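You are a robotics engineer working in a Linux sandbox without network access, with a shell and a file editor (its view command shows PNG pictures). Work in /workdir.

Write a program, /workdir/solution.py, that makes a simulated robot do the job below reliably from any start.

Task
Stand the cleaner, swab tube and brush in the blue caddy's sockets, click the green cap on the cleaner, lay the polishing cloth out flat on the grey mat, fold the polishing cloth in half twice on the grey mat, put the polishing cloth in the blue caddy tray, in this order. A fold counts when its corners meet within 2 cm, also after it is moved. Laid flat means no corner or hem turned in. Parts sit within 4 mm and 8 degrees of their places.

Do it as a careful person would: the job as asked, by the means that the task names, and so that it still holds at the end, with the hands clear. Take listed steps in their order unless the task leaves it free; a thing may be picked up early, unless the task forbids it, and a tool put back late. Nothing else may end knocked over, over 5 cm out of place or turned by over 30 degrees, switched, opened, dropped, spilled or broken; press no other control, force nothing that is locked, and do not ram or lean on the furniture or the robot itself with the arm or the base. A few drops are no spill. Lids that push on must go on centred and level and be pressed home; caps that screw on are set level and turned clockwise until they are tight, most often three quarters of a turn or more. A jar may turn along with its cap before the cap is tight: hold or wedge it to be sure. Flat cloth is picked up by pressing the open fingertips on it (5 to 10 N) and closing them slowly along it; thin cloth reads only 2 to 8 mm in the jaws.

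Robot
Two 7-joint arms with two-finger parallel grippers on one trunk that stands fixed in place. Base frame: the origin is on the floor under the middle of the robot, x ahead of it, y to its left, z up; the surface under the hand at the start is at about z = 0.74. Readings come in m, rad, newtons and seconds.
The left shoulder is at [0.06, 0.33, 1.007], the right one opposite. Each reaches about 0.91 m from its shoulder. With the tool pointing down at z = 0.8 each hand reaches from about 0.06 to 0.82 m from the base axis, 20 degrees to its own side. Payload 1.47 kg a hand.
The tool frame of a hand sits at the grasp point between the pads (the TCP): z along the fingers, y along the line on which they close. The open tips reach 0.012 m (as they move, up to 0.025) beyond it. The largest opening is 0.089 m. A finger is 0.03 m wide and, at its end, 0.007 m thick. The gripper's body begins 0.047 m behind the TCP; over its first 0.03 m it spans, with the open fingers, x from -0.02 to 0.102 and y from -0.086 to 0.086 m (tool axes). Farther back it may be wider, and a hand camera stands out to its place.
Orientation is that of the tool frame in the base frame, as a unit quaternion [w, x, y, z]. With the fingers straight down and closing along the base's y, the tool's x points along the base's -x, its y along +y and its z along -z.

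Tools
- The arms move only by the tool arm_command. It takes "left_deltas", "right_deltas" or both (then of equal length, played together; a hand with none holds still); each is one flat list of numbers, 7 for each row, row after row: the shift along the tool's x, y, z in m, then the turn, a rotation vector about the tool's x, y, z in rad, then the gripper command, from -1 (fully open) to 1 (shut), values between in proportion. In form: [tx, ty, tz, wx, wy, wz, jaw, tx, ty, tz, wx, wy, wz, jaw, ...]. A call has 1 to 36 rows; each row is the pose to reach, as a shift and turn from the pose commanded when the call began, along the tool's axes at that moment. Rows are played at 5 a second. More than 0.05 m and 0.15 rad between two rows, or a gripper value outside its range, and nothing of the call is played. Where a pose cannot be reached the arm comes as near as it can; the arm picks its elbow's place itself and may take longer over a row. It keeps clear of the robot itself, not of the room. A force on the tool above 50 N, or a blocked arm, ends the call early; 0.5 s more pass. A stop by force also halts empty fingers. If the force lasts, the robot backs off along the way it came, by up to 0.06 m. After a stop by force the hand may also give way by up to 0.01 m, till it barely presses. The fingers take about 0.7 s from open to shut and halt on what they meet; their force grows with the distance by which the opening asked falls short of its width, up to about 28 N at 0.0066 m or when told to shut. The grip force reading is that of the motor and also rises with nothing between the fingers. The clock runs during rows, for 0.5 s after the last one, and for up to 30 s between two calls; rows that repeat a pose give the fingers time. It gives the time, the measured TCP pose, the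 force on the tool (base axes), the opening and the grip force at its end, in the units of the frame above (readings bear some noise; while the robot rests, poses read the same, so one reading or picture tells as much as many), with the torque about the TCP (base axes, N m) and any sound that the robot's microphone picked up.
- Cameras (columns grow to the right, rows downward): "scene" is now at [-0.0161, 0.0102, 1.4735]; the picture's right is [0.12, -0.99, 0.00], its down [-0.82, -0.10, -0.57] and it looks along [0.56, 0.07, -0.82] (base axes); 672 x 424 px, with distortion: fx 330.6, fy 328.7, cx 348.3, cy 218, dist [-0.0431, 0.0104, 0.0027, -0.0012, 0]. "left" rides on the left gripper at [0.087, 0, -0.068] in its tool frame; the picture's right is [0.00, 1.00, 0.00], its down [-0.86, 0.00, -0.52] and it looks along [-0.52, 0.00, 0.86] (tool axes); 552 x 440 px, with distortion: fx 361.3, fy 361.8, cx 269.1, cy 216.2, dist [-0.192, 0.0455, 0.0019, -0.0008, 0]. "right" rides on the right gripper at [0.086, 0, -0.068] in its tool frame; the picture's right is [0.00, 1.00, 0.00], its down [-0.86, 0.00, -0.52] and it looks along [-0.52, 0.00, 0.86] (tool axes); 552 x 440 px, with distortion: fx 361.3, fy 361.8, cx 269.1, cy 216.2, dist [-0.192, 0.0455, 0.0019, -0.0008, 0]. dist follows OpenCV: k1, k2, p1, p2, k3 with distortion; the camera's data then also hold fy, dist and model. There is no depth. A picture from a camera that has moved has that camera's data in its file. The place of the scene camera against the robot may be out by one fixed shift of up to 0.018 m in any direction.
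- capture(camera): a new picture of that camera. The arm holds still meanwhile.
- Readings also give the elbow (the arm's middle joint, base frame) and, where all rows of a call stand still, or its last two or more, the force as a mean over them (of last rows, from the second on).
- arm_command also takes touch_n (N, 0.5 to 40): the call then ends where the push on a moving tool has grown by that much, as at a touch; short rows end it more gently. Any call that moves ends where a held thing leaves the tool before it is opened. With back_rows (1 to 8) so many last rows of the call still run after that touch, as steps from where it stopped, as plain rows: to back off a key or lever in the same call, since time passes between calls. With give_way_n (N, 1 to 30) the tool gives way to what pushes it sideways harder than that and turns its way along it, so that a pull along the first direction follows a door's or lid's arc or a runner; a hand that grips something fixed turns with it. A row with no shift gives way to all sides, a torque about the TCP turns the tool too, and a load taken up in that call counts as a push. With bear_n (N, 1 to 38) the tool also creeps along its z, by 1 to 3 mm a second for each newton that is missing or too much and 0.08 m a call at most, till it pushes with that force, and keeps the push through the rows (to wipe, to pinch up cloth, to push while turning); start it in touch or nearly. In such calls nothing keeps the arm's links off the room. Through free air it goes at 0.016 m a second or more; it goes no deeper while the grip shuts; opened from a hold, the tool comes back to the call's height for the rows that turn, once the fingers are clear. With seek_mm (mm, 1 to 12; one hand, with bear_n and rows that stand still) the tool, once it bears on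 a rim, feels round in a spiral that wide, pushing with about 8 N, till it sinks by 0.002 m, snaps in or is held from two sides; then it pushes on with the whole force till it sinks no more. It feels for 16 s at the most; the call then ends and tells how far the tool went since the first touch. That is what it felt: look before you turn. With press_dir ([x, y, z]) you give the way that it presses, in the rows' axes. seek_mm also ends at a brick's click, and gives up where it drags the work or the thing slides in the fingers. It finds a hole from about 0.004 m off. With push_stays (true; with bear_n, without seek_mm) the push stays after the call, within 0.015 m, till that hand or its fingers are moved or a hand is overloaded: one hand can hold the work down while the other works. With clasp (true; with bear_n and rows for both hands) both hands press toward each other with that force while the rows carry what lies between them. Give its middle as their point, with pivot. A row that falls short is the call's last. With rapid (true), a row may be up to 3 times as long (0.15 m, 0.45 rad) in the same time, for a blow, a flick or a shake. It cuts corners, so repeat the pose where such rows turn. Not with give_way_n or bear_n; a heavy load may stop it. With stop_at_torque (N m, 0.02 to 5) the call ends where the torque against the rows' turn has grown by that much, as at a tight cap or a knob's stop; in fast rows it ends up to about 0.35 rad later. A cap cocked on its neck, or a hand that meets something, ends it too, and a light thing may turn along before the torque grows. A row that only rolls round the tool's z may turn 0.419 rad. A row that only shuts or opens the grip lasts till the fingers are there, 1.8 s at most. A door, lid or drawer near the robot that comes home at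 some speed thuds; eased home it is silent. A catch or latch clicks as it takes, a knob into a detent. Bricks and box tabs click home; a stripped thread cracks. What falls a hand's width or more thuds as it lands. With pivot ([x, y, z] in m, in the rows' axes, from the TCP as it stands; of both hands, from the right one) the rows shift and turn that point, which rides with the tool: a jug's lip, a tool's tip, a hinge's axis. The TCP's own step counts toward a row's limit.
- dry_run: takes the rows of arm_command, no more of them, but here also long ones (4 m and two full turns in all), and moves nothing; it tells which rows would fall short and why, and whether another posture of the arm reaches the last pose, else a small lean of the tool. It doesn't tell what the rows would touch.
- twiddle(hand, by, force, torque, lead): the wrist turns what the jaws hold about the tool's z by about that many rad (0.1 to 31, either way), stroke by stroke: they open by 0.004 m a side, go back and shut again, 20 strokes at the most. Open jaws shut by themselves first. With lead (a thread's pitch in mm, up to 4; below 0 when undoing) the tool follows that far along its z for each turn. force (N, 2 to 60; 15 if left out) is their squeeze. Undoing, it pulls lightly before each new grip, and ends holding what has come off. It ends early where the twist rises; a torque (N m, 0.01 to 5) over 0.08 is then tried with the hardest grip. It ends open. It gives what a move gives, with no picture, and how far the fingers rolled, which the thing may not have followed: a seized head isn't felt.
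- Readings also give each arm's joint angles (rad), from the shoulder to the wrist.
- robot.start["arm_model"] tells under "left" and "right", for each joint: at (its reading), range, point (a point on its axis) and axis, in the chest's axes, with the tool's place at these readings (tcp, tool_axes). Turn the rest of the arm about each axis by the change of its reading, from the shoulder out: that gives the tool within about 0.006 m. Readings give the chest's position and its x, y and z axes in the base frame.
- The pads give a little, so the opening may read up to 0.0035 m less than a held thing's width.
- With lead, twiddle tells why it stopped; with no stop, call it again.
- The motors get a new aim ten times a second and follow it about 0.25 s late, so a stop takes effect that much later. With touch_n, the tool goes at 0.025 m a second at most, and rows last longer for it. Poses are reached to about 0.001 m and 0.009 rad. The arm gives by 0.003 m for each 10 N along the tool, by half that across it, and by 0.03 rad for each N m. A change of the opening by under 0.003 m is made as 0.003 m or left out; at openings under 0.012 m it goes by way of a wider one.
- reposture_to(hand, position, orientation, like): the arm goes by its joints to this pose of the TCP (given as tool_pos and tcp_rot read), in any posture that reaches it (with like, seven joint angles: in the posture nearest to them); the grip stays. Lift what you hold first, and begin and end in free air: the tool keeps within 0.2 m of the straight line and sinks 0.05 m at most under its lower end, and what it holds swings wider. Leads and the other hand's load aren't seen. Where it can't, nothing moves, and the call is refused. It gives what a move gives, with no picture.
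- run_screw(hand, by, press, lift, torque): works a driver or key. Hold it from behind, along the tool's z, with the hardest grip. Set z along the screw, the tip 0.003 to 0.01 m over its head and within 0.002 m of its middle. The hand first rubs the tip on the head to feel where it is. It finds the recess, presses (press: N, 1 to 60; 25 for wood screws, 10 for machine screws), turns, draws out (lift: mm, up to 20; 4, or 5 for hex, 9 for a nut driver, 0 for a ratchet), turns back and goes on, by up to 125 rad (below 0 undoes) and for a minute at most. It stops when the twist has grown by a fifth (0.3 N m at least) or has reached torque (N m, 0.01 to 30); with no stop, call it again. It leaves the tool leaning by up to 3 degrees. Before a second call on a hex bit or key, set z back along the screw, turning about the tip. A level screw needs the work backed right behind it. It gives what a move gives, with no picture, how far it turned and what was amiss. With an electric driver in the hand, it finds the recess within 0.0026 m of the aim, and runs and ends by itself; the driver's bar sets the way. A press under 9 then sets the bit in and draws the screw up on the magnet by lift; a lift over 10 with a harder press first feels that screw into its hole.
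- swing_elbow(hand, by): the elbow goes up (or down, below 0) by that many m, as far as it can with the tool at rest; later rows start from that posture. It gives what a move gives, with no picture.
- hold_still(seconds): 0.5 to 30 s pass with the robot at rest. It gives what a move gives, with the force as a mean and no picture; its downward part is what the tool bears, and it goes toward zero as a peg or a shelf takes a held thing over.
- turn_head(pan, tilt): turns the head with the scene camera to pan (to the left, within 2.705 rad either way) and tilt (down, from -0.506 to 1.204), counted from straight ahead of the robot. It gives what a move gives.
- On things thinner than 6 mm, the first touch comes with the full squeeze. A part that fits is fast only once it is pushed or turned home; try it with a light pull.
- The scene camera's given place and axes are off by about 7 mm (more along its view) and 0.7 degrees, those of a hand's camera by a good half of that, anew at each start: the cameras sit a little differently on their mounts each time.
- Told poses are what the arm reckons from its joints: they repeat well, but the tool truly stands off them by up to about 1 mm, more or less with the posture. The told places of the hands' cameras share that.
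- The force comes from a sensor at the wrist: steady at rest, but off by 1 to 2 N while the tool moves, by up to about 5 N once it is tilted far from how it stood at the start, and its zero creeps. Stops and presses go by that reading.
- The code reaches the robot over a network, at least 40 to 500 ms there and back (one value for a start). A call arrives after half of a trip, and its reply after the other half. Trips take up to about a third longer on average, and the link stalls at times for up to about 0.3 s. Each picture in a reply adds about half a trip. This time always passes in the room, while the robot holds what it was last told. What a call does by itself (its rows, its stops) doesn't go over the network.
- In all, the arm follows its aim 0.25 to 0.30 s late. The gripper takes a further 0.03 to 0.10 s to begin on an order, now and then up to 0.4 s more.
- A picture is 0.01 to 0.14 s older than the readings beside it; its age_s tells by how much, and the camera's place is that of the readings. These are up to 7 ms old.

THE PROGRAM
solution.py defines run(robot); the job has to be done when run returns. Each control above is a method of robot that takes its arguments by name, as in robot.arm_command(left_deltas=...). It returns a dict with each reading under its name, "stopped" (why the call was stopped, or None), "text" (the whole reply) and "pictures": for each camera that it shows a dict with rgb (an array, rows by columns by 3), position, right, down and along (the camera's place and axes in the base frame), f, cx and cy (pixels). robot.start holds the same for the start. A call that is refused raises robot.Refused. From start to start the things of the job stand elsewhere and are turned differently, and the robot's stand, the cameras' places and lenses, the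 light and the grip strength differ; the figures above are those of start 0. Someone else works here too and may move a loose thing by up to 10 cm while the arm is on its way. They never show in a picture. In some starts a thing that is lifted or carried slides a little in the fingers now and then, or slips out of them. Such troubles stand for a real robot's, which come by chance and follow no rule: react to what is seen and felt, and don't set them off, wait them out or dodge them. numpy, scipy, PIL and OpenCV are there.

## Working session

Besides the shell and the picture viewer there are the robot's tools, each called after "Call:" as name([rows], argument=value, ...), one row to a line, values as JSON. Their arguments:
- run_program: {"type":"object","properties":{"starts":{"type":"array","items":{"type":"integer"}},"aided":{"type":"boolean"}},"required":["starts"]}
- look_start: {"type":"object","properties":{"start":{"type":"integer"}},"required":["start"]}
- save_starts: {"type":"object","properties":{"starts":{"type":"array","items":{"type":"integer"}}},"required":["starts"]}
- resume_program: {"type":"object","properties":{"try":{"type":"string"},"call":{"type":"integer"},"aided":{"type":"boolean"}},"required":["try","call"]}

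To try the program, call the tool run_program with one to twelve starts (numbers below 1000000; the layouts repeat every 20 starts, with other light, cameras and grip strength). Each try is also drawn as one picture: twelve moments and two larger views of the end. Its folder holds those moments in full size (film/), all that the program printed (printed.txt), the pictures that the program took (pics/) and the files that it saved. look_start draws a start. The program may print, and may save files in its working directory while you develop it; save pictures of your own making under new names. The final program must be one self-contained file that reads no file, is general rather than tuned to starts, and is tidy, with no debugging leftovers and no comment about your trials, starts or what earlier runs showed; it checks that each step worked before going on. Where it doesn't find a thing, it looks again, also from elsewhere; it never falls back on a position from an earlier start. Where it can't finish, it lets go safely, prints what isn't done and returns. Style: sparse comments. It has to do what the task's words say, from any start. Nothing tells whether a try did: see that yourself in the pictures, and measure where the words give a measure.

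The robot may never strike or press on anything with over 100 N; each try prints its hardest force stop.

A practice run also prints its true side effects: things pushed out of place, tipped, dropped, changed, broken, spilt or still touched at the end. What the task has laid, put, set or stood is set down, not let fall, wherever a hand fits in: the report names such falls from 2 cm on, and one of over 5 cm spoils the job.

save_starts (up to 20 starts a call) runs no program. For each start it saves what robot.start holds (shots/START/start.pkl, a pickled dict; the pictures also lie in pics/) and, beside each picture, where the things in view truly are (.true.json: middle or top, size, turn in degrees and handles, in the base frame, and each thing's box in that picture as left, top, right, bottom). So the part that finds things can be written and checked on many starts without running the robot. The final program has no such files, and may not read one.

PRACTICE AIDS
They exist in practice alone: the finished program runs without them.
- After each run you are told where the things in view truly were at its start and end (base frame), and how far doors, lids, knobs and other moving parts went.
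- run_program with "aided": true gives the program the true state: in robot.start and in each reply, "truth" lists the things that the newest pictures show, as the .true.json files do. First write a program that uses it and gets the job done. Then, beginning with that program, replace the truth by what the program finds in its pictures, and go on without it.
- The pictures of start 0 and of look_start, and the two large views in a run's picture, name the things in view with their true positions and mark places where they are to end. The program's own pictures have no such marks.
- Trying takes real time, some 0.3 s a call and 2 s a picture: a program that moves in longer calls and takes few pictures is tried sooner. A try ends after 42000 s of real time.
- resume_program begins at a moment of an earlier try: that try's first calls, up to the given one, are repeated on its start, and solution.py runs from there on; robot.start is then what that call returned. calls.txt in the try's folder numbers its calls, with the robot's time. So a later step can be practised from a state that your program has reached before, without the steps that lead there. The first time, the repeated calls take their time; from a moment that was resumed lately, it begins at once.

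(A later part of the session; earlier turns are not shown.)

```bash
cd /workdir && cat src/e_cloth.py
```

```text
# ---------------------------------------------------------------- handling the cloth

PINCH_GAP = 0.036
WRIST_TRAVEL = 2.85
WORK_LINE = 0.015


class Spot:
    """Where to pinch, and the direction of the ridge that the pinch raises."""

    def __init__(self, xy, ridge):
        self.xy, self.ridge = np.asarray(xy, float), unit(np.asarray(ridge, float))


def edge_spot(outline, tip, way, distance):
    """On the outline this far from tip, counter-clockwise for way 1, with the ridge across the edge."""
    index = np.argmin(np.linalg.norm(outline.ring - tip, axis=1)) + way * int(1000 * distance)
    before, here, after = outline.ring[(index + np.array([-15, 0, 15])) % len(outline.ring)]
    inward = perp(unit(after - before))
    return Spot(here + 0.017 * inward, inward)


def corner_spot(outline, tip, along, way):
    """Next to a corner, with the ridge along the hem that leaves it this way if there is room for that."""
    xy = tip + 0.019 * along + 0.04 * way * perp(along)
    if outline.depth(xy + 0.018 * way * perp(along)) > 0.008:
        return Spot(xy, along)
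    return edge_spot(outline, tip, way, 0.05)


def tip_spot(outline, tip):
    inward = unit(outline.ring[np.linalg.norm(outline.ring - tip, axis=1) < 0.06].mean(0) - tip)
    return Spot(tip + 0.032 * inward, inward)


class Cloth:
    """The moves that the hands make with the cloth.

    Held cloth is carried through stations (ahead, left, up, swing) in the mat's frame: the place of
    the middle between the fingertips, and how far the held line is turned from lying across the mat.
    """

    def __init__(self, bench, caddy):
        self.bench, self.mat, self.caddy = bench, bench.mat, caddy
        self.left, self.right = bench.hands
        self.where = self.mat.point(0, 0.2)[:2]
        self.yaws, self.span, self.swing = {}, 0.0, 0.0
        self.rounds = iter(range(60))

    def view(self, hand, where, turn=0.0, slant=0.12, height=0.46):
        aim = lifted(where, self.mat.z)
        yaw = nearest_turn(self.mat.angle + np.pi + turn, hand.easy_yaw(aim))
        self.bench.alone(hand, hand.leaned(hand.viewpoint(aim, height, yaw, slant)))
        return Outline(hand.look(), where, self.mat.z + 0.001)

    def look(self, hand=None):
        for _ in range(3):
            where = self.where
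            outline = self.view(hand or (self.left if self.mat.local(where)[1] > -0.15 else self.right), where)
            if not outline.corners:
                raise Unfinished("the cloth is not in sight")
            self.where = outline.centre
            if np.abs(self.where - where).max() < 0.06 and not outline.is_cut():
                break
        return outline

    def is_clear(self, xy, yaw):
        """Whether a hand down on the table keeps off the wall, the caddy and what stands in it."""
        body = xy + np.array([[0, 0.06], [0, -0.06], [-0.04, 0], [-0.08, 0]]) @ [heading(yaw), perp(heading(yaw))]
        tall = np.array([self.caddy.socket(item) for item in Packing.ORDER])
        return (self.mat.local(xy)[0] < 0.22 and not self.caddy.covers(xy, 0.035)
                and np.linalg.norm(body[:, None] - tall, axis=-1).min() > 0.052)

    def yaws_for(self, routes):
        """Starting yaws that suit the wrists and keep the hands clear, or None.

        A hand's route is a list of places, each with a yaw that is good up to half turns.
        """
        def options(hand):
            route = routes[hand]
            for turn in np.pi * np.arange(-3, 4):
                strain = max(abs(yaw + turn - hand.easy_yaw(xy)) for xy, yaw in route)
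                if strain < WRIST_TRAVEL and all(self.is_clear(xy, yaw + turn) for xy, yaw in route):
                    yield strain, np.r_[route[0][0], self.mat.z, route[0][1] + turn]
        choices = []
        for choice in itertools.product(*map(options, routes)):
            strains, poses = zip(*choice)
            pair = poses + tuple(hand.pose for hand in self.bench.hands if hand.busy)
            apart = hands_gap(*pair) if len(pair) > 1 else 1.0
            if apart > 0.14:
                choices.append((sum(strains) - 17 * apart, [pose[3] for pose in poses]))
        return dict(zip(routes, min(choices)[1])) if choices else None

    def grips(self, spots, ends=None, swing=0.0, gap=PINCH_GAP):
        """Poses on the spots from which the hands can go through their ends, turned back by swing, or None."""
        yaws = self.yaws_for({hand: [(spot.xy, bearing(spot.ridge))] + [
            (self.mat.point(*end)[:2], bearing(spot.ridge) - swing) for end in (ends[hand] if ends else ())]
            for hand, spot in spots.items()})
        return yaws and {hand: hand.tips_at(lifted(spot.xy, self.mat.z), yaws[hand], gap, limit=0.645)
                         for hand, spot in spots.items()}

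    def pair_grips(self, a, b):
        """Poses on two spots, each for the hand that suits it, or None."""
        ends = {hand: [(ahead, WORK_LINE + 0.125 * hand.side) for ahead in (self.bench.edge - 0.04, 0.07)]
                for hand in self.bench.hands}
        choices = []
        for left, right in ((a, b), (b, a)):
            swing = nearest_turn(bearing(left.xy - right.xy) - bearing(self.mat.left), 0.0)
            poses = self.grips({self.left: left, self.right: right}, ends, swing)
            if poses and abs(swing) < 1.9:
                choices.append((abs(swing) + 6 * max(np.linalg.norm(p[4:6]) for p in poses.values()), poses))
        return min(choices, key=lambda choice: choice[0])[1] if choices else None

    def pinch(self, poses):
        """Press the open fingertips on the cloth, close them slowly and lift a little."""
        if not poses or self.bench.approach(poses, 0.008):
            log('STOP', 'pinch', bool(poses))
            return False
        hands, closing = list(poses), [1] * 7 + [0.83, 0.67, 0.5, 0.33, 0.17, 0, 0, 0]
        for attempt in range(3):
            if attempt:
                poses = {h: h.at(p, xy=p[:2] + 0.007 * unit(self.where - p[:2]), gap=0.05) for h, p in poses.items()}
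                self.bench.move({h: [h.at(z=p[2] + 0.015), h.at(p, z=p[2] + 0.015), h.at(p, z=p[2] + 0.006)]
                                 for h, p in poses.items()})
            self.bench.move({h: [h.at(gap=p[6] * t) for t in closing] for h, p in poses.items()}, bear_n=8)
            poses = {h: p for h, p in poses.items() if h.width < HOLDING}
            if not poses:
                break
        self.bench.move({h: [h.at(z=h.position[2] + (0.01 if poses else 0.03))] for h in hands}, step=0.015)
        for hand in hands:
            hand.busy = True
        log('PINCH', attempt, [h.width for h in hands])
        return self.holds()

    def holds(self):
        return all(hand.width > HOLDING for hand in self.bench.hands if hand.busy)

    def take_up(self, swing=None):
        """Begin to carry what is pinched."""
        hands = [hand for hand in self.bench.hands if hand.busy]
        line = hands[0].tips[:2] - hands[-1].tips[:2]
        self.span = np.linalg.norm(line)
        self.swing = nearest_turn(bearing(line) - bearing(self.mat.left), 0.0) if swing is None else swing
        self.yaws = {hand: hand.pose[3] - self.swing for hand in hands}
        return self.mat.local((hands[0].tips + hands[-1].tips) / 2)

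    def carry(self, *stations, step=0.04, **options):
        def pose(hand, ahead, left, up, swing):
            aside = hand.side * self.span / 2 * perp(heading(self.mat.angle + swing))
            return hand.tips_at(self.mat.point(ahead, left, up) + lifted(aside, 0), self.yaws[hand] + swing, 0.0)
        stop = self.bench.move({h: [pose(h, *s) for s in stations] for h in self.yaws}, step=step, **options)
        if stop and not options:
            log('STOP', stop)
            self.bench.move({h: [pose(h, *stations[-1])] for h in self.yaws}, step=step)

    def hoist(self, left, up):
        """Lift the cloth with both hands until it hangs across the mat, and pull it taut."""
        start, end = np.r_[self.take_up(), 0.03, self.swing], np.array([-0.1, left, up, 0.0])
        self.span = min(self.span - 0.012, 0.26)
        self.carry(*[np.r_[start + (end - start) * t] + [0, 0, 0.25 * up * np.sin(np.pi * t), 0]
                     for t in (0.2, 0.4, 0.6, 0.8, 1)])
        self.span = 0.42
        self.carry(end, step=0.008, touch_n=2.2)
        self.span = np.linalg.norm(self.left.tips - self.right.tips) - 0.007
        log('SPAN', self.span, self.left.width, self.right.width)

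    def comb(self, left, hang, *onwards):
        """Hang the cloth in front of the table and draw it up over the edge, which straightens its hem."""
        edge = self.bench.edge
        self.carry((edge - 0.042, left, hang + 0.04, 0), (edge - 0.042, left, 0.55 * hang, 0))
        self.carry((edge + 0.018, left, 0.48 * hang, 0), *onwards, step=0.025)

    def lay(self, left, hang, end):
        self.comb(left, hang, (end - 0.15, left, 0.2 * hang, 0), (end - 0.03, left, 0.013, 0), (end, left, 0.004, 0))

    def release(self, gap=0.04):
        hands = [hand for hand in self.bench.hands if hand.busy]
        if hands:
            self.bench.move({h: [h.at(gap=gap * t) for t in (0.25, 0.5, 0.75, 1, 1)]
                             + [h.at(gap=gap, z=h.position[2] + 0.02)] for h in hands})
        for hand in hands:
            hand.busy = False

    def plough(self, strokes):
        """Turn flaps out: one finger pins the cloth behind the flap while the other opens against it.

        A stroke is the flap's edge, the direction and the flap's length.
        """
        def pose(hand, gap, up, glide=0.0):
            edge, way, _ = strokes[hand]
            middle = lifted(edge + (gap / 2 - 0.026 + glide) * way, self.mat.z + up + 0.015 * gap)
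            return hand.tips_at(middle, yaws[hand], gap, 0.03 * way, 0.645)
        yaws = self.yaws_for({hand: [(edge + run * way, bearing(perp(way))) for run in (-0.02, 2 * length - 0.03)]
                              for hand, (edge, way, length) in strokes.items()})
        if not yaws or self.bench.approach({h: pose(h, 0.012, 0) for h in strokes}, 0.006):
            log('STOP', 'plough', yaws)
            return
        self.bench.move({h: [h.pose] * 8 for h in strokes}, bear_n=4)
        low = {h: h.position[2] - pose(h, 0.012, 0)[2] - 0.0012 for h in strokes}; log('LOW', low.values())
        self.bench.move({h: [pose(h, gap, low[h]) for gap in np.r_[0.012, np.linspace(0.012, OPEN, 22), OPEN]] for h in strokes})
        self.bench.move({h: [pose(h, OPEN, low[h] + 0.003), *[pose(h, OPEN, low[h] + up, max(0.025, 2 * length - 0.06))
                                                              for up in (0.003, 0.03)]]
                         for h, (_, _, length) in strokes.items()}, step=0.012)

    def press(self, lines):
        """Press each hand's shut fingers on the start of its line and slide them to its end."""
        def pose(hand, k, up, gap=0.0):
            return hand.tips_at(lifted(lines[hand][k], self.mat.z + up), yaws[hand], gap, limit=0.645)
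        for turn in (np.pi / 2, 0.0):
            yaws = self.yaws_for({hand: [(xy, self.mat.angle + turn) for xy in line] for hand, line in lines.items()})
            if yaws:
                break
        if not yaws or self.bench.approach({h: pose(h, 0, 0) for h in lines}, 0.008):
            log('STOP', 'press', yaws)
            return
        self.bench.move({h: [pose(h, 0, 0.003), pose(h, 0, 0), pose(h, 0, 0), pose(h, 1, 0)] for h in lines}, step=0.01)
        self.bench.move({h: [pose(h, 1, 0.006), *[pose(h, 1, up, 0.02) for up in (0.008, 0.008, 0.04)]] for h in lines})


class Spreading(Cloth):
    """From a heap to a flat square."""

    def draw_out(self, grip):
        """Hang the cloth from one spot and lay it out at full length. The left hand keeps hold."""
        if not self.pinch(grip):
            return False
        self.take_up(self.left.pose[3] - nearest_turn(self.mat.angle, self.left.easy_yaw(self.mat.centre), np.pi))
        here = self.mat.local(self.left.tips)
        self.carry((*here, 0.3, self.swing), (-0.03, -0.12, 0.43, 0), (-0.03, -0.12, 0.43, 0))
        self.carry((-0.03, -0.12, 0.4, 0), (-0.03, -0.07, 0.365, 0), (-0.03, 0.26, 0.03, 0), (-0.03, 0.29, 0.015, 0), step=0.025)
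        self.where = self.mat.point(-0.03, 0.05)[:2]
        return self.holds()

    def head_grips(self, outline, by_corner):
        """Poses in which the left hand can take the cloth by an end, the likeliest first."""
        corners = [c for c in outline.corners if c.square and min(c.lengths) > 0.07 and by_corner]
        spots = [corner_spot(outline, c.tip, c.edges[0], 1) for c in sorted(corners, key=lambda c: -min(c.lengths))]
        tips = sorted(outline.ring[::10], key=lambda tip: -np.linalg.norm(tip - outline.centre))
        grips = [self.grips({self.left: spot}) for spot in spots + [tip_spot(outline, tip) for tip in tips]]
        return [grip for grip in grips if grip and np.linalg.norm(grip[self.left][4:6]) < 0.1]

    def tail_spot(self, outline, head):
        """A point on the edge some way from the end opposite head, well off the line between the two."""
        tail = outline.farthest(head)
        corner = outline.corner_near(tail, 0.02)
        options = [edge_spot(outline, tail, 1 - 2 * k, distance) for k in (0, 1)
                   for distance in np.arange(0.06, max(corner.lengths[k] - 0.02 if corner else 0, 0.125), 0.01)]
        options = [spot for spot in options if np.linalg.norm(spot.xy - head) > 0.2]
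        return max(options, default=tip_spot(outline, tail),
                   key=lambda s: abs((s.xy - head) @ perp(unit(tail - head))) + 0.25 * np.linalg.norm(s.xy - tail))

    def open_up(self, grip):
        """Lay the cloth so that its lowest corners come out."""
        if self.draw_out(grip):
            outline = self.view(self.right, self.mat.point(-0.02, 0.0)[:2]); log('SEE tail')
            ends = {self.right: [(ahead, -0.09) for ahead in (self.bench.edge - 0.04, 0.1)]}
            if outline.corners and self.pinch(self.grips({self.right: self.tail_spot(outline, self.left.tips[:2])}, ends)):
                self.hoist(0.04, 0.33)
                self.lay(0.04, 0.26, 0.1)
                self.where = self.mat.point(0.0, 0.04)[:2]
        self.release()

    def lay_by_edge(self, grips):
        """Hang the cloth from two spots on one hem and lay it on the mat. Returns whether they were taken."""
        taken = self.pinch(grips)
        if taken:
            self.hoist(WORK_LINE, 0.31)
            self.lay(WORK_LINE, 0.27, 0.068)
            self.where = self.mat.point(-0.03, WORK_LINE)[:2]
        self.release()
        return taken

    def edge_grips(self, outline):
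        """Poses in which both hands can take a hem, the likeliest first."""
        pairs = []
        for a, b in sorted(outline.hems(), key=self.hem_cost):
            along = unit(b.tip - a.tip)
            pairs.append((corner_spot(outline, a.tip, along, 1), corner_spot(outline, b.tip, -along, -1)))
        edges = [(c, k) for c in outline.corners for k in (0, 1)
                 if 70 < c.angle < 115 and c.blunt < 0.02 and c.lengths[k] > 0.2]
        for corner, k in sorted(edges, key=lambda e: -min(e[0].lengths[e[1]], 0.27) + 3 * e[0].blunt):
            along, way = unit(corner.ends[k] - corner.tip), 1 - 2 * k
            pairs.append((corner_spot(outline, corner.tip, along, way),
                          edge_spot(outline, corner.tip, way, min(corner.lengths[k] - 0.015, 0.25))))
        (short, long), (right, _, _, left) = outline.size(), outline.quad()
        if outline.area < 0.045:
            pairs = []
        # Of a doubled cloth the pinches take the top layer alone, and that opens it.
        if 0.135 < short < 0.205 and outline.area > 0.8 * short * long and np.linalg.norm(right - left) > 0.19:
            along = unit(right - left)
            pairs.insert(0, (corner_spot(outline, left, along, 1), corner_spot(outline, right, -along, -1)))
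        return [grips for grips in itertools.starmap(self.pair_grips, pairs) if grips]

    def hem_cost(self, hem):
        a, b = hem
        far = max(min(np.linalg.norm(c.tip - h.shoulder[:2]) for h in self.bench.hands) for c in hem)
        return (1 - abs(self.mat.left @ unit(a.tip - b.tip)) + 60 * max(a.blunt, b.blunt)
                + (perp(b.tip - a.tip) @ self.mat.ahead < -0.2) + 20 * max(far - 0.7, 0) + (abs(a.angle - 90) + abs(b.angle - 90)) / 100)

    def turned_in(self, outline, hem):
        """Where the two corners opposite this hem should be, for those that are not there."""
        a, b = hem
        inward = perp(unit(b.tip - a.tip))
        missing = []
        for corner, k in ((a, 1), (b, 0)):
            side = unit(corner.ends[k] - corner.tip) if corner.lengths[k] > 0.12 else inward
            place = corner.tip + (CLOTH_SIDE - 0.005) * unit(side if side @ inward > 0.95 else inward)
            found = outline.corner_near(place, 0.035)
            if not (found and found.angle < 108 and found.blunt < 0.008
                    and np.linalg.norm(found.tip - corner.tip) > CLOTH_SIDE - 0.024):
                missing.append(place)
        return missing

    def turn_out(self, outline, hem, missing):
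        a, b = sorted((hem[0].tip, hem[1].tip), key=lambda tip: -tip @ self.mat.left)
        inward = perp(unit(hem[1].tip - hem[0].tip))

        def stroke(place, way):
            length = 0.001 * next((k for k in range(90) if outline.depth(place - 0.001 * k * way) > 0), 90)
            flap = min(length, 0.046) if len(missing) == 2 else length
            return place - (length + flap) * way, way, flap
        if len(missing) == 1:
            place, = missing
            hand = self.left if self.mat.local(place)[1] > 0 else self.right
            self.plough({hand: stroke(place, unit(place - (a + b) / 2 - CLOTH_SIDE / 2 * inward))})
            return
        log('LIP')
        self.plough({hand: stroke(tip + 0.035 * hand.side * unit(b - a) + 0.293 * inward, inward)
                     for hand, tip in zip(self.bench.hands, (a, b))})

    def smooth(self, outline):
        """Draw the wrinkles out along the near and the far hem."""
        tips = outline.quad()
        for right, left in ((0, 3), (1, 2)):
            ends = {self.left: tips[left], self.right: tips[right]}
            starts = {hand: tip + 0.045 * unit(outline.centre - tip) for hand, tip in ends.items()}
            self.press({hand: (starts[hand], (starts[hand] + ends[hand]) / 2) for hand in ends})

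    def shift(self, outline):
        """Slide the cloth to the middle of the mat, and square to it."""
        tips = self.mat.local(outline.quad())
        middle, side = tips.mean(0), unit(tips[2] + tips[3] - tips[0] - tips[1])
        lead = np.clip(-4 * middle[0], -0.08, 0.08)
        self.press({hand: (self.mat.point(*middle + 0.125 * hand.side * side - lead * perp(side))[:2],
                           self.mat.point(lead, WORK_LINE + 0.127 * hand.side)[:2]) for hand in self.bench.hands})
        self.where = self.mat.centre

    def is_square(self, outline):
        tips = outline.quad()
        corners = [outline.corner_near(tip, 0.012) for tip in tips]
        return (all(c and c.angle < 108 and c.blunt < 0.008 for c in corners)
                and np.linalg.norm(tips - np.roll(tips, 1, 0), axis=1).min() > CLOTH_SIDE - 0.02)

    def spread(self):
        wiped = smoothed = shifted = failed = opened = 0
        laid_from = 0.0
        for _ in self.rounds:
            outline = self.look()
            grips = self.edge_grips(outline)
            log_spread(self, outline, grips)
            share = outline.area / CLOTH_SIDE ** 2
            flat = self.is_square(outline) and share > (0.92 if smoothed else 0.935)
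            overhang = np.abs(self.mat.local(outline.ring)).max() - MAT_SIDE / 2
            if flat and overhang < (0.015 if shifted else 0.003):
                return outline
            if over_budget(): break  # DEV
            hem = min(outline.hems(), key=lambda h: len(self.turned_in(outline, h)) + 0.1 * self.hem_cost(h), default=None)
            nearly = hem and share > 0.72
            missing = self.turned_in(outline, hem) if nearly else []
            if flat and shifted < 3:
                shifted += 1; log('ACT shift')
                self.shift(outline)
            elif missing and wiped < 2:
                wiped += 1; log('ACT wipe', missing)
                self.turn_out(outline, hem, missing)
            elif nearly and not missing and not smoothed:
                smoothed += 1; log('ACT smooth')
                self.smooth(outline)
            elif grips and failed < 2 and (nearly or outline.area > laid_from + 0.004):
                log('ACT hem', failed)
                if self.lay_by_edge(grips[failed % len(grips)]):
                    wiped, smoothed, shifted, failed, laid_from = 0, 0, 0, 0, outline.area
                else:
                    failed += 1
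            else:
                wiped, smoothed, shifted, failed, laid_from = 0, 0, 0, 0, 0.0; log('ACT open')
                opened += 1
                heads = self.head_grips(outline, opened % 3 > 0)
                if not heads:
                    break
                self.open_up(heads[0])
        raise Unfinished("the cloth is not laid flat")
```

```bash
cd /workdir && cat src/c_cloth_see.py src/d_bench.py src/z_dev.py
```

```text
# ---------------------------------------------------------------- seeing the cloth

CLOTH_SIDE = 0.30


def yellowness(rgb):
    """About 1 on the cloth, 0 elsewhere, and in proportion across its outline."""
    rgb = cv2.GaussianBlur(rgb.astype(np.float32), (0, 0), 0.6)
    red, green, blue = np.moveaxis(rgb, -1, 0)
    excess = np.minimum(red, green) - blue
    sure = (excess > 0.25 * rgb.max(-1) + 4) & (green > 0.68 * red) & (green < 1.2 * red)
    weight = cv2.erode(sure.astype(np.float32), np.ones((3, 3)))
    level = cv2.blur(excess * weight, (9, 9)) / (cv2.blur(weight, (9, 9)) + 1e-6)
    edge = np.clip(excess / np.maximum(level, 20), 0, 1) * (level > 0)
    return np.maximum(edge, weight)


class Corner:
    """A bend of the outline: its tip, the two edges leaving it, and where they stop running straight."""

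    def __init__(self, ring, index):
        arms = [ring[(index + way * np.arange(1, 330)) % len(ring)] for way in (1, -1)]
        middles = [arm[6:36].mean(0) for arm in arms]
        self.edges = [np.linalg.svd(arm[6:36] - m, full_matrices=False)[2][0] for arm, m in zip(arms, middles)]
        self.edges = [e * np.sign(e @ (m - ring[index])) for e, m in zip(self.edges, middles)]
        self.angle = np.degrees(np.arccos(np.clip(self.edges[0] @ self.edges[1], -1, 1)))
        self.inward = unit(self.edges[0] + self.edges[1])
        run = np.linalg.lstsq(np.array([self.edges[0], -self.edges[1]]).T, middles[1] - middles[0], rcond=None)[0]
        self.tip = ring[index]
        self.blunt = np.linalg.norm(middles[0] + run[0] * self.edges[0] - self.tip)
        self.ends = []
        for arm in arms:
            for n in range(12, len(arm), 3):
                if np.abs((arm[6:n] - arm[6]) @ perp(unit(arm[n] - arm[6]))).max() > 0.002 + 0.00002 * n:
                    break
            self.ends.append(arm[n - 5])
        self.lengths = [np.linalg.norm(end - self.tip) for end in self.ends]
        self.square = 72 < self.angle < 108 and min(self.lengths) > 0.03 and self.blunt < 0.008


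class Outline:
    """The cloth's outline on the table top, counter-clockwise in steps of 1 mm."""

    CELL = 0.001

    def __init__(self, view, centre, z):
        self.view, self.z = view, z
        self.grid = plan_grid(centre, 0.4, self.CELL, z)
        plan = view.sample(yellowness(view.rgb), self.grid)
        mask = cv2.morphologyEx((plan > 0.5).astype(np.uint8), cv2.MORPH_OPEN, np.ones((3, 3)))
        contours = cv2.findContours(mask, cv2.RETR_EXTERNAL, cv2.CHAIN_APPROX_NONE)[0]
        contour = max(contours, key=cv2.contourArea, default=np.zeros((1, 1, 2), np.int32))
        self.mask = cv2.drawContours(np.zeros_like(mask), [contour], -1, 1, -1)
        self.area = self.mask.sum() * self.CELL ** 2
        self.corners = []
        if self.area < 0.004:
            return
        self.centre = self.grid[self.mask > 0].mean(0)[:2]
        ring = ndimage.gaussian_filter1d(self.grid[contour[:, 0, 1], contour[:, 0, 0], :2], 1.5, 0, mode="wrap")
        if cv2.contourArea(ring.astype(np.float32), True) < 0:
            ring = ring[::-1]
        run = np.r_[0, np.cumsum(np.linalg.norm(np.diff(ring, axis=0), axis=1))]
        self.ring = ring = np.stack([np.interp(np.arange(0, run[-1], 0.001), run, c) for c in ring.T], -1)
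        before, after = ring - np.roll(ring, 16, 0), np.roll(ring, -16, 0) - ring
        turn = np.arctan2(np.sum(perp(before.T).T * after, 1), np.sum(before * after, 1))
        peaks = (turn == ndimage.maximum_filter1d(turn, 31, mode="wrap")) & (turn > 0.6)
        self.corners = [Corner(ring, i) for i in np.flatnonzero(peaks)]

    def depth(self, xy):
        """How far inside the outline this point lies."""
        return cv2.pointPolygonTest(self.ring.astype(np.float32), tuple(map(float, xy)), True)

    def is_cut(self):
        """Whether the outline runs into the border of the picture."""
        pixels = self.view.project(lifted(self.ring, self.z))
        return pixels.min() < 3 or (self.view.rgb.shape[1::-1] - pixels).min() < 4

    def farthest(self, origin):
        return self.ring[np.argmax(np.linalg.norm(self.ring - origin, axis=1))]

    def corner_near(self, xy, within=0.025):
        near = [c for c in self.corners if np.linalg.norm(c.tip - xy) < within]
        return min(near, key=lambda c: np.linalg.norm(c.tip - xy), default=None)

    def hems(self):
        """Pairs of square corners that one whole hem joins."""
        square = [c for c in self.corners if c.square]
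        return [(a, b) for a in square for b in square
                if -0.03 < np.linalg.norm(b.tip - a.tip) - CLOTH_SIDE < 0.012
                and min(a.edges[0] @ unit(b.tip - a.tip), b.edges[1] @ unit(a.tip - b.tip)) > 0.96]

    def box(self):
        """Corners of the smallest rectangle round the outline."""
        return cv2.boxPoints(cv2.minAreaRect(self.ring.astype(np.float32) * 1000)) / 1000.0

    def size(self):
        """Short and long side of that rectangle."""
        return np.sort(cv2.minAreaRect(self.ring.astype(np.float32) * 1000)[1]) / 1000

    def quad(self):
        """The four outermost points, counter-clockwise from the near right one."""
        box = self.box()
        tips = [self.ring[np.argmax(self.ring @ (unit(box[k] - box[k - 1]) + unit(box[k] - box[k - 3])))]
                for k in range(4)]
        return np.array(sorted(tips, key=lambda p: bearing(p - self.centre)))

    def chamfer(self, tip):
        """Length of the cut across this corner of a stack: how far the corners of its layers lie apart, at least."""
        box = self.box()
        k = np.argmin(np.linalg.norm(box - tip, axis=1))
        u, v = unit(box[k] - box[k - 1]), unit(box[k] - box[k - 3])
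        return np.linalg.norm(self.ring[np.argmax(self.ring @ (3 * u + v))] - self.ring[np.argmax(self.ring @ (u + 3 * v))])


# ---------------------------------------------------------------- the bench

ROUGH_HEIGHT = 0.74


def hands_gap(a, b, camera=0.075):
    """Level distance between the middle lines of two hands, each from its fingers to its camera."""
    lines = [pose[:2] - np.linspace(0, camera, 5)[:, None] * heading(pose[3]) for pose in (a, b)]
    return np.linalg.norm(lines[0][:, None] - lines[1], axis=-1).min()


class Bench(Rig):
    """The robot at its bench: knows the mat, and where the hands wait."""

    mat = edge = None

    def other(self, hand):
        return self.right if hand is self.left else self.left

    def parked(self, hand):
        return hand.at(xy=(0.38, self.mat.centre[1] + hand.side * 0.38), z=1.02, yaw=hand.side * 2.7,
                       tilt=(0, 0), gap=OPEN)

    def raised(self, hand):
        return hand.leaned(hand.at(z=max(hand.position[2], self.mat.z + 0.15)))

    def park(self, *hands):
        return self.move({h: [self.raised(h), self.parked(h)] for h in hands})

    def withdraw(self):
        """Set down whatever is still held, and take the hands clear."""
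        for hand in self.hands:
            if hand.gap == 0 and hand.width > HOLDING:
                hand.go(hand.at(z=self.mat.z + 0.03), step=0.005, touch_n=3)
                hand.go(hand.at(gap=hand.width + 0.02))
        self.park(*self.hands)

    def unwind(self):
        """Bring back upright an elbow that has wandered, before the shoulder runs out of travel."""
        wound = [hand for hand in self.hands if abs(hand.read("joint angles")[2]) > 0.9]
        if not wound or any(hand.busy for hand in self.hands):
            return
        self.park(*self.hands)
        for hand in wound:
            pose = self.parked(hand)
            out = bearing(pose[:2] - hand.shoulder[:2])
            like = [-hand.side * out, -0.3, 0, 2.0, 0, 1.2, hand.side * (pose[3] - hand.easy_yaw(pose))]
            try:
                self.call("reposture_to", hand=hand.name, position=pose[:3].tolist(), like=[float(q) for q in like],
                          orientation=np.roll(Rotation.from_matrix(attitude(pose[3])).as_quat(), 1).tolist())
            except self.robot.Refused:
                log('REFUSED')
                self.call("swing_elbow", hand=hand.name, by=0.3)
            log('UNWIND', hand.name)

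    def alone(self, hand, *poses):
        """Take one hand through these poses while the other, unless it is busy, makes room."""
        self.unwind()
        other = self.other(hand)
        paths = {hand: [self.raised(hand), *poses]}
        if not other.busy and np.linalg.norm(other.position - self.parked(other)[:3]) > 0.02:
            paths[hand].insert(0, self.raised(hand))
            paths[other] = [self.raised(other)] + [self.parked(other)] * (len(poses) + 1)
        return self.move(paths) and hand.go(*poses)

    def approach(self, poses, up):
        """Bring the hands to this height above their poses. Two hands turn while they are well apart."""
        def above(hand, height, aside=0.0):
            pose = poses[hand]
            return hand.leaned(hand.at(pose, xy=pose[:2] + aside * hand.side * self.mat.left, z=pose[2] + height), 0.645)
        if len(poses) == 1:
            hand, = poses
            return self.alone(hand, above(hand, 0.13), above(hand, up))
        if hands_gap(self.left.pose, self.right.pose, 0) < 0.32:
            self.move({h: [self.raised(h), h.leaned(h.at(self.raised(h), xy=h.position[:2] + 0.08 * h.side * self.mat.left))]
                       for h in poses})
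        self.unwind()
        return self.move({h: [self.raised(h), above(h, 0.13, 0.09), above(h, 0.12), above(h, up)] for h in poses})

    def picture(self, hand, aim, height, yaw, slant):
        self.alone(hand, hand.leaned(hand.viewpoint(lifted(aim, self.mat.z), height, yaw, slant)))
        return hand.look()

    def find_mat(self):
        self.mat = rough_mat(View(self.state["pictures"]["scene"]), ROUGH_HEIGHT)
        if not self.mat:
            self.mat = Mat(0.55, 0.0, ROUGH_HEIGHT, 0.0)
        for ahead, left in ((0, 0), (0, 0.15), (0, -0.15), (-0.1, 0), (0.1, 0)):
            aim = self.mat.point(ahead, left)
            found = rough_mat(self.picture(self.left, aim, 0.42, np.pi, 0.1), ROUGH_HEIGHT)
            if found:
                return found
        raise Unfinished("the grey mat is not in sight")

    def feel_table(self):
        hand = self.right
        pose = hand.tips_at(self.mat.point(-0.02, -0.05, 0.02), -np.pi, 0.0)
        self.alone(hand, hand.at(pose, z=pose[2] + 0.12), pose)
        if not hand.go(hand.at(pose, z=pose[2] - 0.04), step=0.002, touch_n=3):
            raise Unfinished("the table is not where it should be")
        return hand.tips[2]

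    def survey(self):
        """Find the mat and the table's near edge, and calibrate both hand cameras on the mat."""
        self.mat = self.find_mat()
        self.mat.z = self.feel_table(); log('TOUCH', self.mat.z)
        shots = [[], []]
        for offset in (0.0, 0.5, -0.5):
            for hand, pictures in zip(self.hands[::-1], shots[::-1]):
                for turn, height, slant in ((-1.3, 0.4, 0.35), (0, 0.42, 0.1), (0, 0.28, 0.45), (1.3, 0.34, 0.0)):
                    yaw = hand.easy_yaw(self.mat.centre) + (turn + offset) * hand.side
                    pictures.append(self.picture(hand, self.mat.centre, height, yaw, slant).picture)
            mat, mounts = calibrate(shots, self.mat)
            edges = [table_edge(View(p, m), mat) for pictures, m in zip(shots, mounts) for p in pictures]
            if any(edges):
                self.mat, (self.left.mount, self.right.mount) = mat, mounts
                self.edge = np.median([e for e in edges if e])
                log('MAT', self.mat.centre, self.mat.z, self.mat.angle, *mounts, self.edge, edges)
                return
        raise Unfinished("the edges of the grey mat and of the table are not clear")


# ---------------------------------------------------------------- DEV
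import pickle as _pk, time as _tm
_T0 = _tm.time(); _LOG = open('log.txt', 'w'); TRUTH = {}; _N = [0]
def log(*a):
    with np.printoptions(precision=4, suppress=True, linewidth=200):
        print('[%d]' % _N[0], *a, file=_LOG, flush=True)
_call = Rig.call
def _dev_call(self, control, **a):
    r = _call(self, control, **a); _N[0] += 1
    for t in r.get('truth') or []: TRUTH[t['name']] = t
    if control == 'capture':
        c = a['camera']; h = {'left': self.left, 'right': self.right}.get(c)
        p = dict(r['pictures'][c]); p['rgb'] = None
        _pk.dump(dict(pic=p, mount=h.mount if h else np.zeros(6), truth=dict(TRUTH), state={k: v for k, v in self.state.items() if k not in ('pictures', 'arm_model', 'truth', 'text')}), open('v%03d_%s.pkl' % (_N[0], c), 'wb'))
        t = TRUTH.get('polishing cloth')
        if t and 'own_corners' in t: log('  pic', c, t['own_corners'], t['lies_open'], t['top_z'])
    else:
        opts = {k: v for k, v in a.items() if not k.endswith('_deltas')}
        for h in self.hands:
            if h.name + '_deltas' in a or a.get('hand') == h.name:
                log('  .', h.name[0], 't%.0f r%.0f' % (r['time'], _tm.time() - _T0), np.round(h.pose, 3), 'w', h.width, 'F', h.read('force'), opts or '', (r['stopped'] or '')[:90], '|' + r['text'].split('\n')[-1][:200] if not r['text'].split('\n')[-1].startswith(('head', 'stopped')) else '')
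    return r
Rig.call = _dev_call
_init = Rig.__init__
def _dev_init(self, robot):
    _init(self, robot)
    for t in robot.start.get('truth') or []: TRUTH[t['name']] = t
Rig.__init__ = _dev_init
_KEYS = {0.4514: 0, 0.4545: 1, 0.4513: 2, 0.3882: 3, 0.4318: 4, 0.3903: 5, 0.4376: 6, 0.483: 7, 0.4424: 8, 0.438: 9, 0.4608: 15, 0.4254: 11, 0.4566: 12, 0.3902: 13, 0.439: 14, 0.3803: 16, 0.3904: 17, 0.3743: 18, 0.4682: 19}
def which(rig): return _KEYS.get(rig.robot.start['left_tool_pos'][0], -1)
def gaps(tag, *more):
    t = TRUTH.get('polishing cloth')
    if not t: return log('SEE', tag, *more)
    C = np.array(t['own_corners']); log('SEE', tag, t['lies_open'], np.round([1000 * np.linalg.norm(C[k] - C[k - 1]) for k in range(4)]), np.round([1000 * np.linalg.norm(C[k] - C[k - 2]) for k in range(2)]), 'z', np.round(1000 * (C[:, 2] - 0.74)), *more)
_NAMES = {'cleaner': 'screen cleaner', 'swab tube': 'swab tube', 'brush': 'dust brush', 'cap': 'cleaner cap'}
def true_foot(item, foot):
    t = TRUTH.get(_NAMES[item.name])
    if not t: return ''
    p = np.r_[t['centre'][:2], t['foot_top_z'][0]]
    return 'true %s' % p if foot is None else 'err %s' % np.round(1000 * (foot - p), 1)
BUDGET = 7500
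def over_budget(): return _tm.time() - _T0 > BUDGET
def log_spread(c, outline, grips):
    q = outline.quad(); gaps('area %.4f' % outline.area, [(int(k.angle), int(1000 * k.blunt), [int(100 * l) for l in k.lengths]) for k in outline.corners if k.angle < 125], len(outline.hems()), len(grips), np.round(1000 * np.linalg.norm(q - np.roll(q, 1, 0), axis=1)), np.round(1000 * np.abs(c.mat.local(outline.ring)).max()))
def log_fold(c, name, o):
    tag = {'fold_once': 'fold1', 'raise_ridge': 'fold-tent', 'fold_again': 'fold2', 'stow': 'tray', 'pat': 'fold2p'}[name]
    t = TRUTH.get('polishing cloth'); g = ''
    if t:
        C = np.array(t['own_corners']); D = np.sort(np.linalg.norm(C[:, None] - C, axis=-1)[np.triu_indices(4, 1)]); g = 'G%d' % round(1000 * (D[-1] if tag in ('fold2', 'fold2p', 'tray') else D[1]))
        log('LOC', tag, np.round(1000 * c.mat.local(C)).astype(int).tolist(), np.round(1000 * (C[:, 2] - 0.74)))
    log('SEE', tag, g, '%dx%d' % tuple(np.round(1000 * o.size())), 'a%d' % round(1e4 * o.area), 'c%d' % round(1000 * o.chamfer(o.quad()[3])))
    if tag in ('fold2', 'tray') and CLOSEUP:
        h = c.left if tag == 'fold2' else c.right; c.view(h, o.quad()[3] * 0.75 + o.centre * 0.25, 0, 0.3, 0.2); log('CLOSE', tag)
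CLOSEUP = False
_run = run
def run(robot):
    try: _run(robot)
    except Exception:
        import traceback; log(traceback.format_exc())
```

```bash
cd /workdir && cat src/a_core.py
```

```text
"""Pack the cleaning caddy: stand the three items in their sockets, cap the cleaner,
spread the polishing cloth on the mat, fold it twice and put it in the tray."""
import itertools

import cv2
import numpy as np
from scipy import ndimage
from scipy.optimize import least_squares
from scipy.spatial.transform import Rotation

OPEN = 0.0888
HOLDING = 0.0007
UP = np.array([0.0, 0.0, 1.0])


class Unfinished(Exception):
    pass


def unit(v):
    return v / max(np.linalg.norm(v), 1e-9)


def heading(angle):
    return np.array([np.cos(angle), np.sin(angle)])


def bearing(v):
    return float(np.arctan2(v[1], v[0]))


def perp(v):
    return np.array([-v[1], v[0]])


def nearest_turn(angle, to, period=2 * np.pi):
    return (angle - to + period / 2) % period - period / 2 + to


def lifted(xy, z):
    xy = np.asarray(xy, float)[..., :2]
    return np.concatenate([xy, np.full(xy.shape[:-1] + (1,), z)], -1)


def attitude(yaw, tilt=(0.0, 0.0)):
    """Tool axes for fingers down, turned by yaw, then swung towards the level vector tilt."""
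    swing = Rotation.from_rotvec([tilt[1], -tilt[0], 0.0])
    return (swing * Rotation.from_euler("yz", [np.pi, yaw])).as_matrix()


def tip_reach(gap):
    """How far the fingertips stand beyond the TCP at this opening."""
    return float(np.interp(gap, [0, 0.015, 0.03, 0.05, 0.07, OPEN],
                           [0.0245, 0.0252, 0.0248, 0.0228, 0.0187, 0.0124]))


# ---------------------------------------------------------------- cameras

class View:
    """A picture with its camera model; mount is a correction (shift, turn) in camera axes."""

    def __init__(self, picture, mount=np.zeros(6)):
        self.picture = picture
        self.rgb = np.asarray(picture["rgb"], np.uint8)
        axes = Rotation.from_matrix(np.array([picture[k] for k in ("right", "down", "along")]).T)
        self.origin = np.asarray(picture["position"], float) + axes.apply(mount[:3])
        self.axes = (axes * Rotation.from_rotvec(mount[3:])).as_matrix()
        self.focal = np.array([picture["f"], picture.get("fy", picture["f"])])
        self.centre = np.array([picture["cx"], picture["cy"]])
        self.dist = np.asarray(picture.get("dist", np.zeros(5)), float)

    def _distort(self, n):
        k1, k2, p1, p2, k3 = self.dist
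        x, y = n[..., 0], n[..., 1]
        r = x * x + y * y
        gain = 1 + r * (k1 + r * (k2 + r * k3))
        return np.stack([x * gain + 2 * p1 * x * y + p2 * (r + 2 * x * x),
                         y * gain + p1 * (r + 2 * y * y) + 2 * p2 * x * y], -1)

    def project(self, points):
        local = (np.asarray(points, float) - self.origin) @ self.axes
        n = np.clip(local[..., :2] / np.maximum(local[..., 2:], 1e-4), -1.6, 1.6)
        return self._distort(n) * self.focal + self.centre

    def rays(self, pixels):
        seen = (np.asarray(pixels, float) - self.centre) / self.focal
        n = seen.copy()
        for _ in range(15):
            n = n + seen - self._distort(n)
        return lifted(n, 1.0) @ self.axes.T

    def on_plane(self, pixels, z):
        rays = self.rays(pixels)
        return self.origin + rays * (z - self.origin[2]) / np.minimum(rays[..., 2:], -1e-3)

    def sample(self, image, points, outside=0):
        pixels = self.project(points).astype(np.float32)
        values = cv2.remap(image, pixels.reshape(-1, pixels.shape[-2], 2), None, cv2.INTER_LINEAR,
                           borderValue=(outside,) * 4)
        return values.reshape(pixels.shape[:-1] + image.shape[2:])


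# ---------------------------------------------------------------- arms

class Hand:
    """One arm. A pose is [x, y, z, yaw, tilt x, tilt y, opening]."""

    def __init__(self, rig, name):
        self.rig, self.name = rig, name
        self.side = 1 if name == "left" else -1
        self.shoulder = np.array([0.06, 0.33 * self.side, 1.007])
        self.mount = np.zeros(6)
        self.gap = self.width if self.width > 0.01 else 0.0
        self.busy = False

    def read(self, what):
        return np.array(self.rig.state[f"{self.name}_{what}"], float)

    @property
    def position(self):
        return self.read("tool_pos")

    @property
    def width(self):
        return float(self.read("grip_width"))

    @property
    def axes(self):
        return Rotation.from_quat(np.roll(self.read("tcp_rot"), -1)).as_matrix()

    @property
    def pose(self):
        axes = self.axes
        tilt = unit(axes[:2, 2]) * np.arccos(np.clip(-axes[2, 2], -1, 1))
        upright = attitude(0.0) @ attitude(0.0, tilt).T @ axes
        # The wrist joint's reading tells which whole turn the yaw is in.
        rough = self.easy_yaw(self.position) + self.side * self.read("joint angles")[6]
        return np.r_[self.position, nearest_turn(bearing(-upright[:, 0]), rough), tilt, self.gap]

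    def easy_yaw(self, xy):
        """The yaw in the middle of the wrist's travel."""
        return bearing(np.asarray(xy)[:2] - self.shoulder[:2]) + self.side * np.pi

    def at(self, base=None, xy=None, z=None, yaw=None, tilt=None, gap=None):
        pose = np.array(self.pose if base is None else base, float)
        for where, value in ((slice(0, 2), xy), (2, z), (3, yaw), (slice(4, 6), tilt), (6, gap)):
            if value is not None:
                pose[where] = np.asarray(value)[:2] if isinstance(where, slice) else value
        return pose

    def stretch(self, pose):
        """Distance from the shoulder to the wrist at this pose."""
        along = attitude(pose[3], pose[4:6])[:, 2]
        arm = pose[:3] - 0.247 * along - self.shoulder
        height = arm @ along
        return np.hypot(height, np.linalg.norm(arm - height * along) - 0.076)

    def leaned(self, pose, limit=0.62):
        """The pose, with the fingers swung outwards as far as the reach asks for."""
        pose = np.array(pose, float)
        outwards = unit(pose[:2] - self.shoulder[:2])
        for _ in range(60):
            if self.stretch(pose) <= limit:
                break
            pose[4:6] += 0.02 * outwards
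        return pose

    def tips_at(self, point, yaw, gap, tilt=(0.0, 0.0), limit=0.63):
        """A pose within reach that has the fingertips at this point."""
        reach = tip_reach(gap)
        pose = self.leaned(np.r_[point + reach * UP, yaw, tilt, gap], limit)
        pose[:3] = point - reach * attitude(yaw, pose[4:6])[:, 2]
        return pose

    @property
    def tips(self):
        return self.position + tip_reach(self.width) * self.axes[:, 2]

    def go(self, *poses, **options):
        return self.rig.move({self: poses}, **options)

    def grip(self, gaps, **options):
        """Rows that stand still and only work the fingers."""
        self.gap = gaps[-1]
        rows = [v for gap in gaps for v in (0, 0, 0, 0, 0, 0, jaw_command(gap))]
        return self.rig.call("arm_command", **{self.name + "_deltas": rows}, **options)

    def sink(self, depth, **options):
        """Rows that go straight down, slowly."""
        down = -UP @ self.axes
        rows = [float(v) for d in np.linspace(0, depth, 21)[1:] for v in (*d * down, 0, 0, 0, jaw_command(self.gap))]
        return self.rig.call("arm_command", **{self.name + "_deltas": rows}, **options)

    def look(self):
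        return View(self.rig.call("capture", camera=self.name)["pictures"][self.name], self.mount)

    def viewpoint(self, target, height, yaw, slant=0.0):
        """A pose whose camera looks at target from this height, slant off the vertical."""
        tilt = heading(yaw) * (slant - 0.43)
        eye = np.asarray(target, float) + lifted(-heading(yaw) * height * np.tan(slant), height)
        return np.r_[eye - attitude(yaw, tilt) @ [0.087, 0.0, -0.068], yaw, tilt, OPEN]


def jaw_command(gap):
    return float(np.clip(1 - 2 * gap / OPEN, -1, 1))


class Rig:
    def __init__(self, robot):
        self.robot = robot
        self.state = dict(robot.start)
        self.left, self.right = Hand(self, "left"), Hand(self, "right")
        self.hands = (self.left, self.right)

    def call(self, control, **arguments):
        reply = getattr(self.robot, control)(**arguments)
        self.state.update(reply)
        return reply

    def move(self, paths, step=0.04, **options):
        """Run the hands through their poses together. Returns None, or why they stopped."""
        hands = list(paths)
        knots = np.array([[hand.pose, *paths[hand]] for hand in hands]).swapaxes(0, 1)
        rows = []
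        for a, b in zip(knots, knots[1:]):
            change = np.abs(b - a)
            count = max(np.linalg.norm(change[:, :3], axis=1).max() / step,
                        np.linalg.norm(change[:, 3:6], axis=1).max() / 0.125, change[:, 6].max() / 0.03)
            rows += list(np.linspace(a, b, max(int(np.ceil(count)), 1) + 1)[1:])
        for part in np.array_split(np.array(rows), -(-len(rows) // 36)):
            deltas = {}
            for hand, poses in zip(hands, part.swapaxes(0, 1)):
                position, axes = hand.position, hand.axes
                deltas[hand.name + "_deltas"] = [float(v) for p in poses for v in (
                    *((p[:3] - position) @ axes),
                    *Rotation.from_matrix(axes.T @ attitude(p[3], p[4:6])).as_rotvec(), jaw_command(p[6]))]
                hand.gap = poses[-1, 6]
            try:
                reply = self.call("arm_command", **deltas, **options)
            except self.robot.Refused as refusal:
                return str(refusal)
            if reply["stopped"]:
                return reply["stopped"]
            if "bear_n" not in options and any(np.linalg.norm(hand.position - pose[:3]) > 0.012
                                               for hand, pose in zip(hands, part[-1])):
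                return "fell short"
        return None
```

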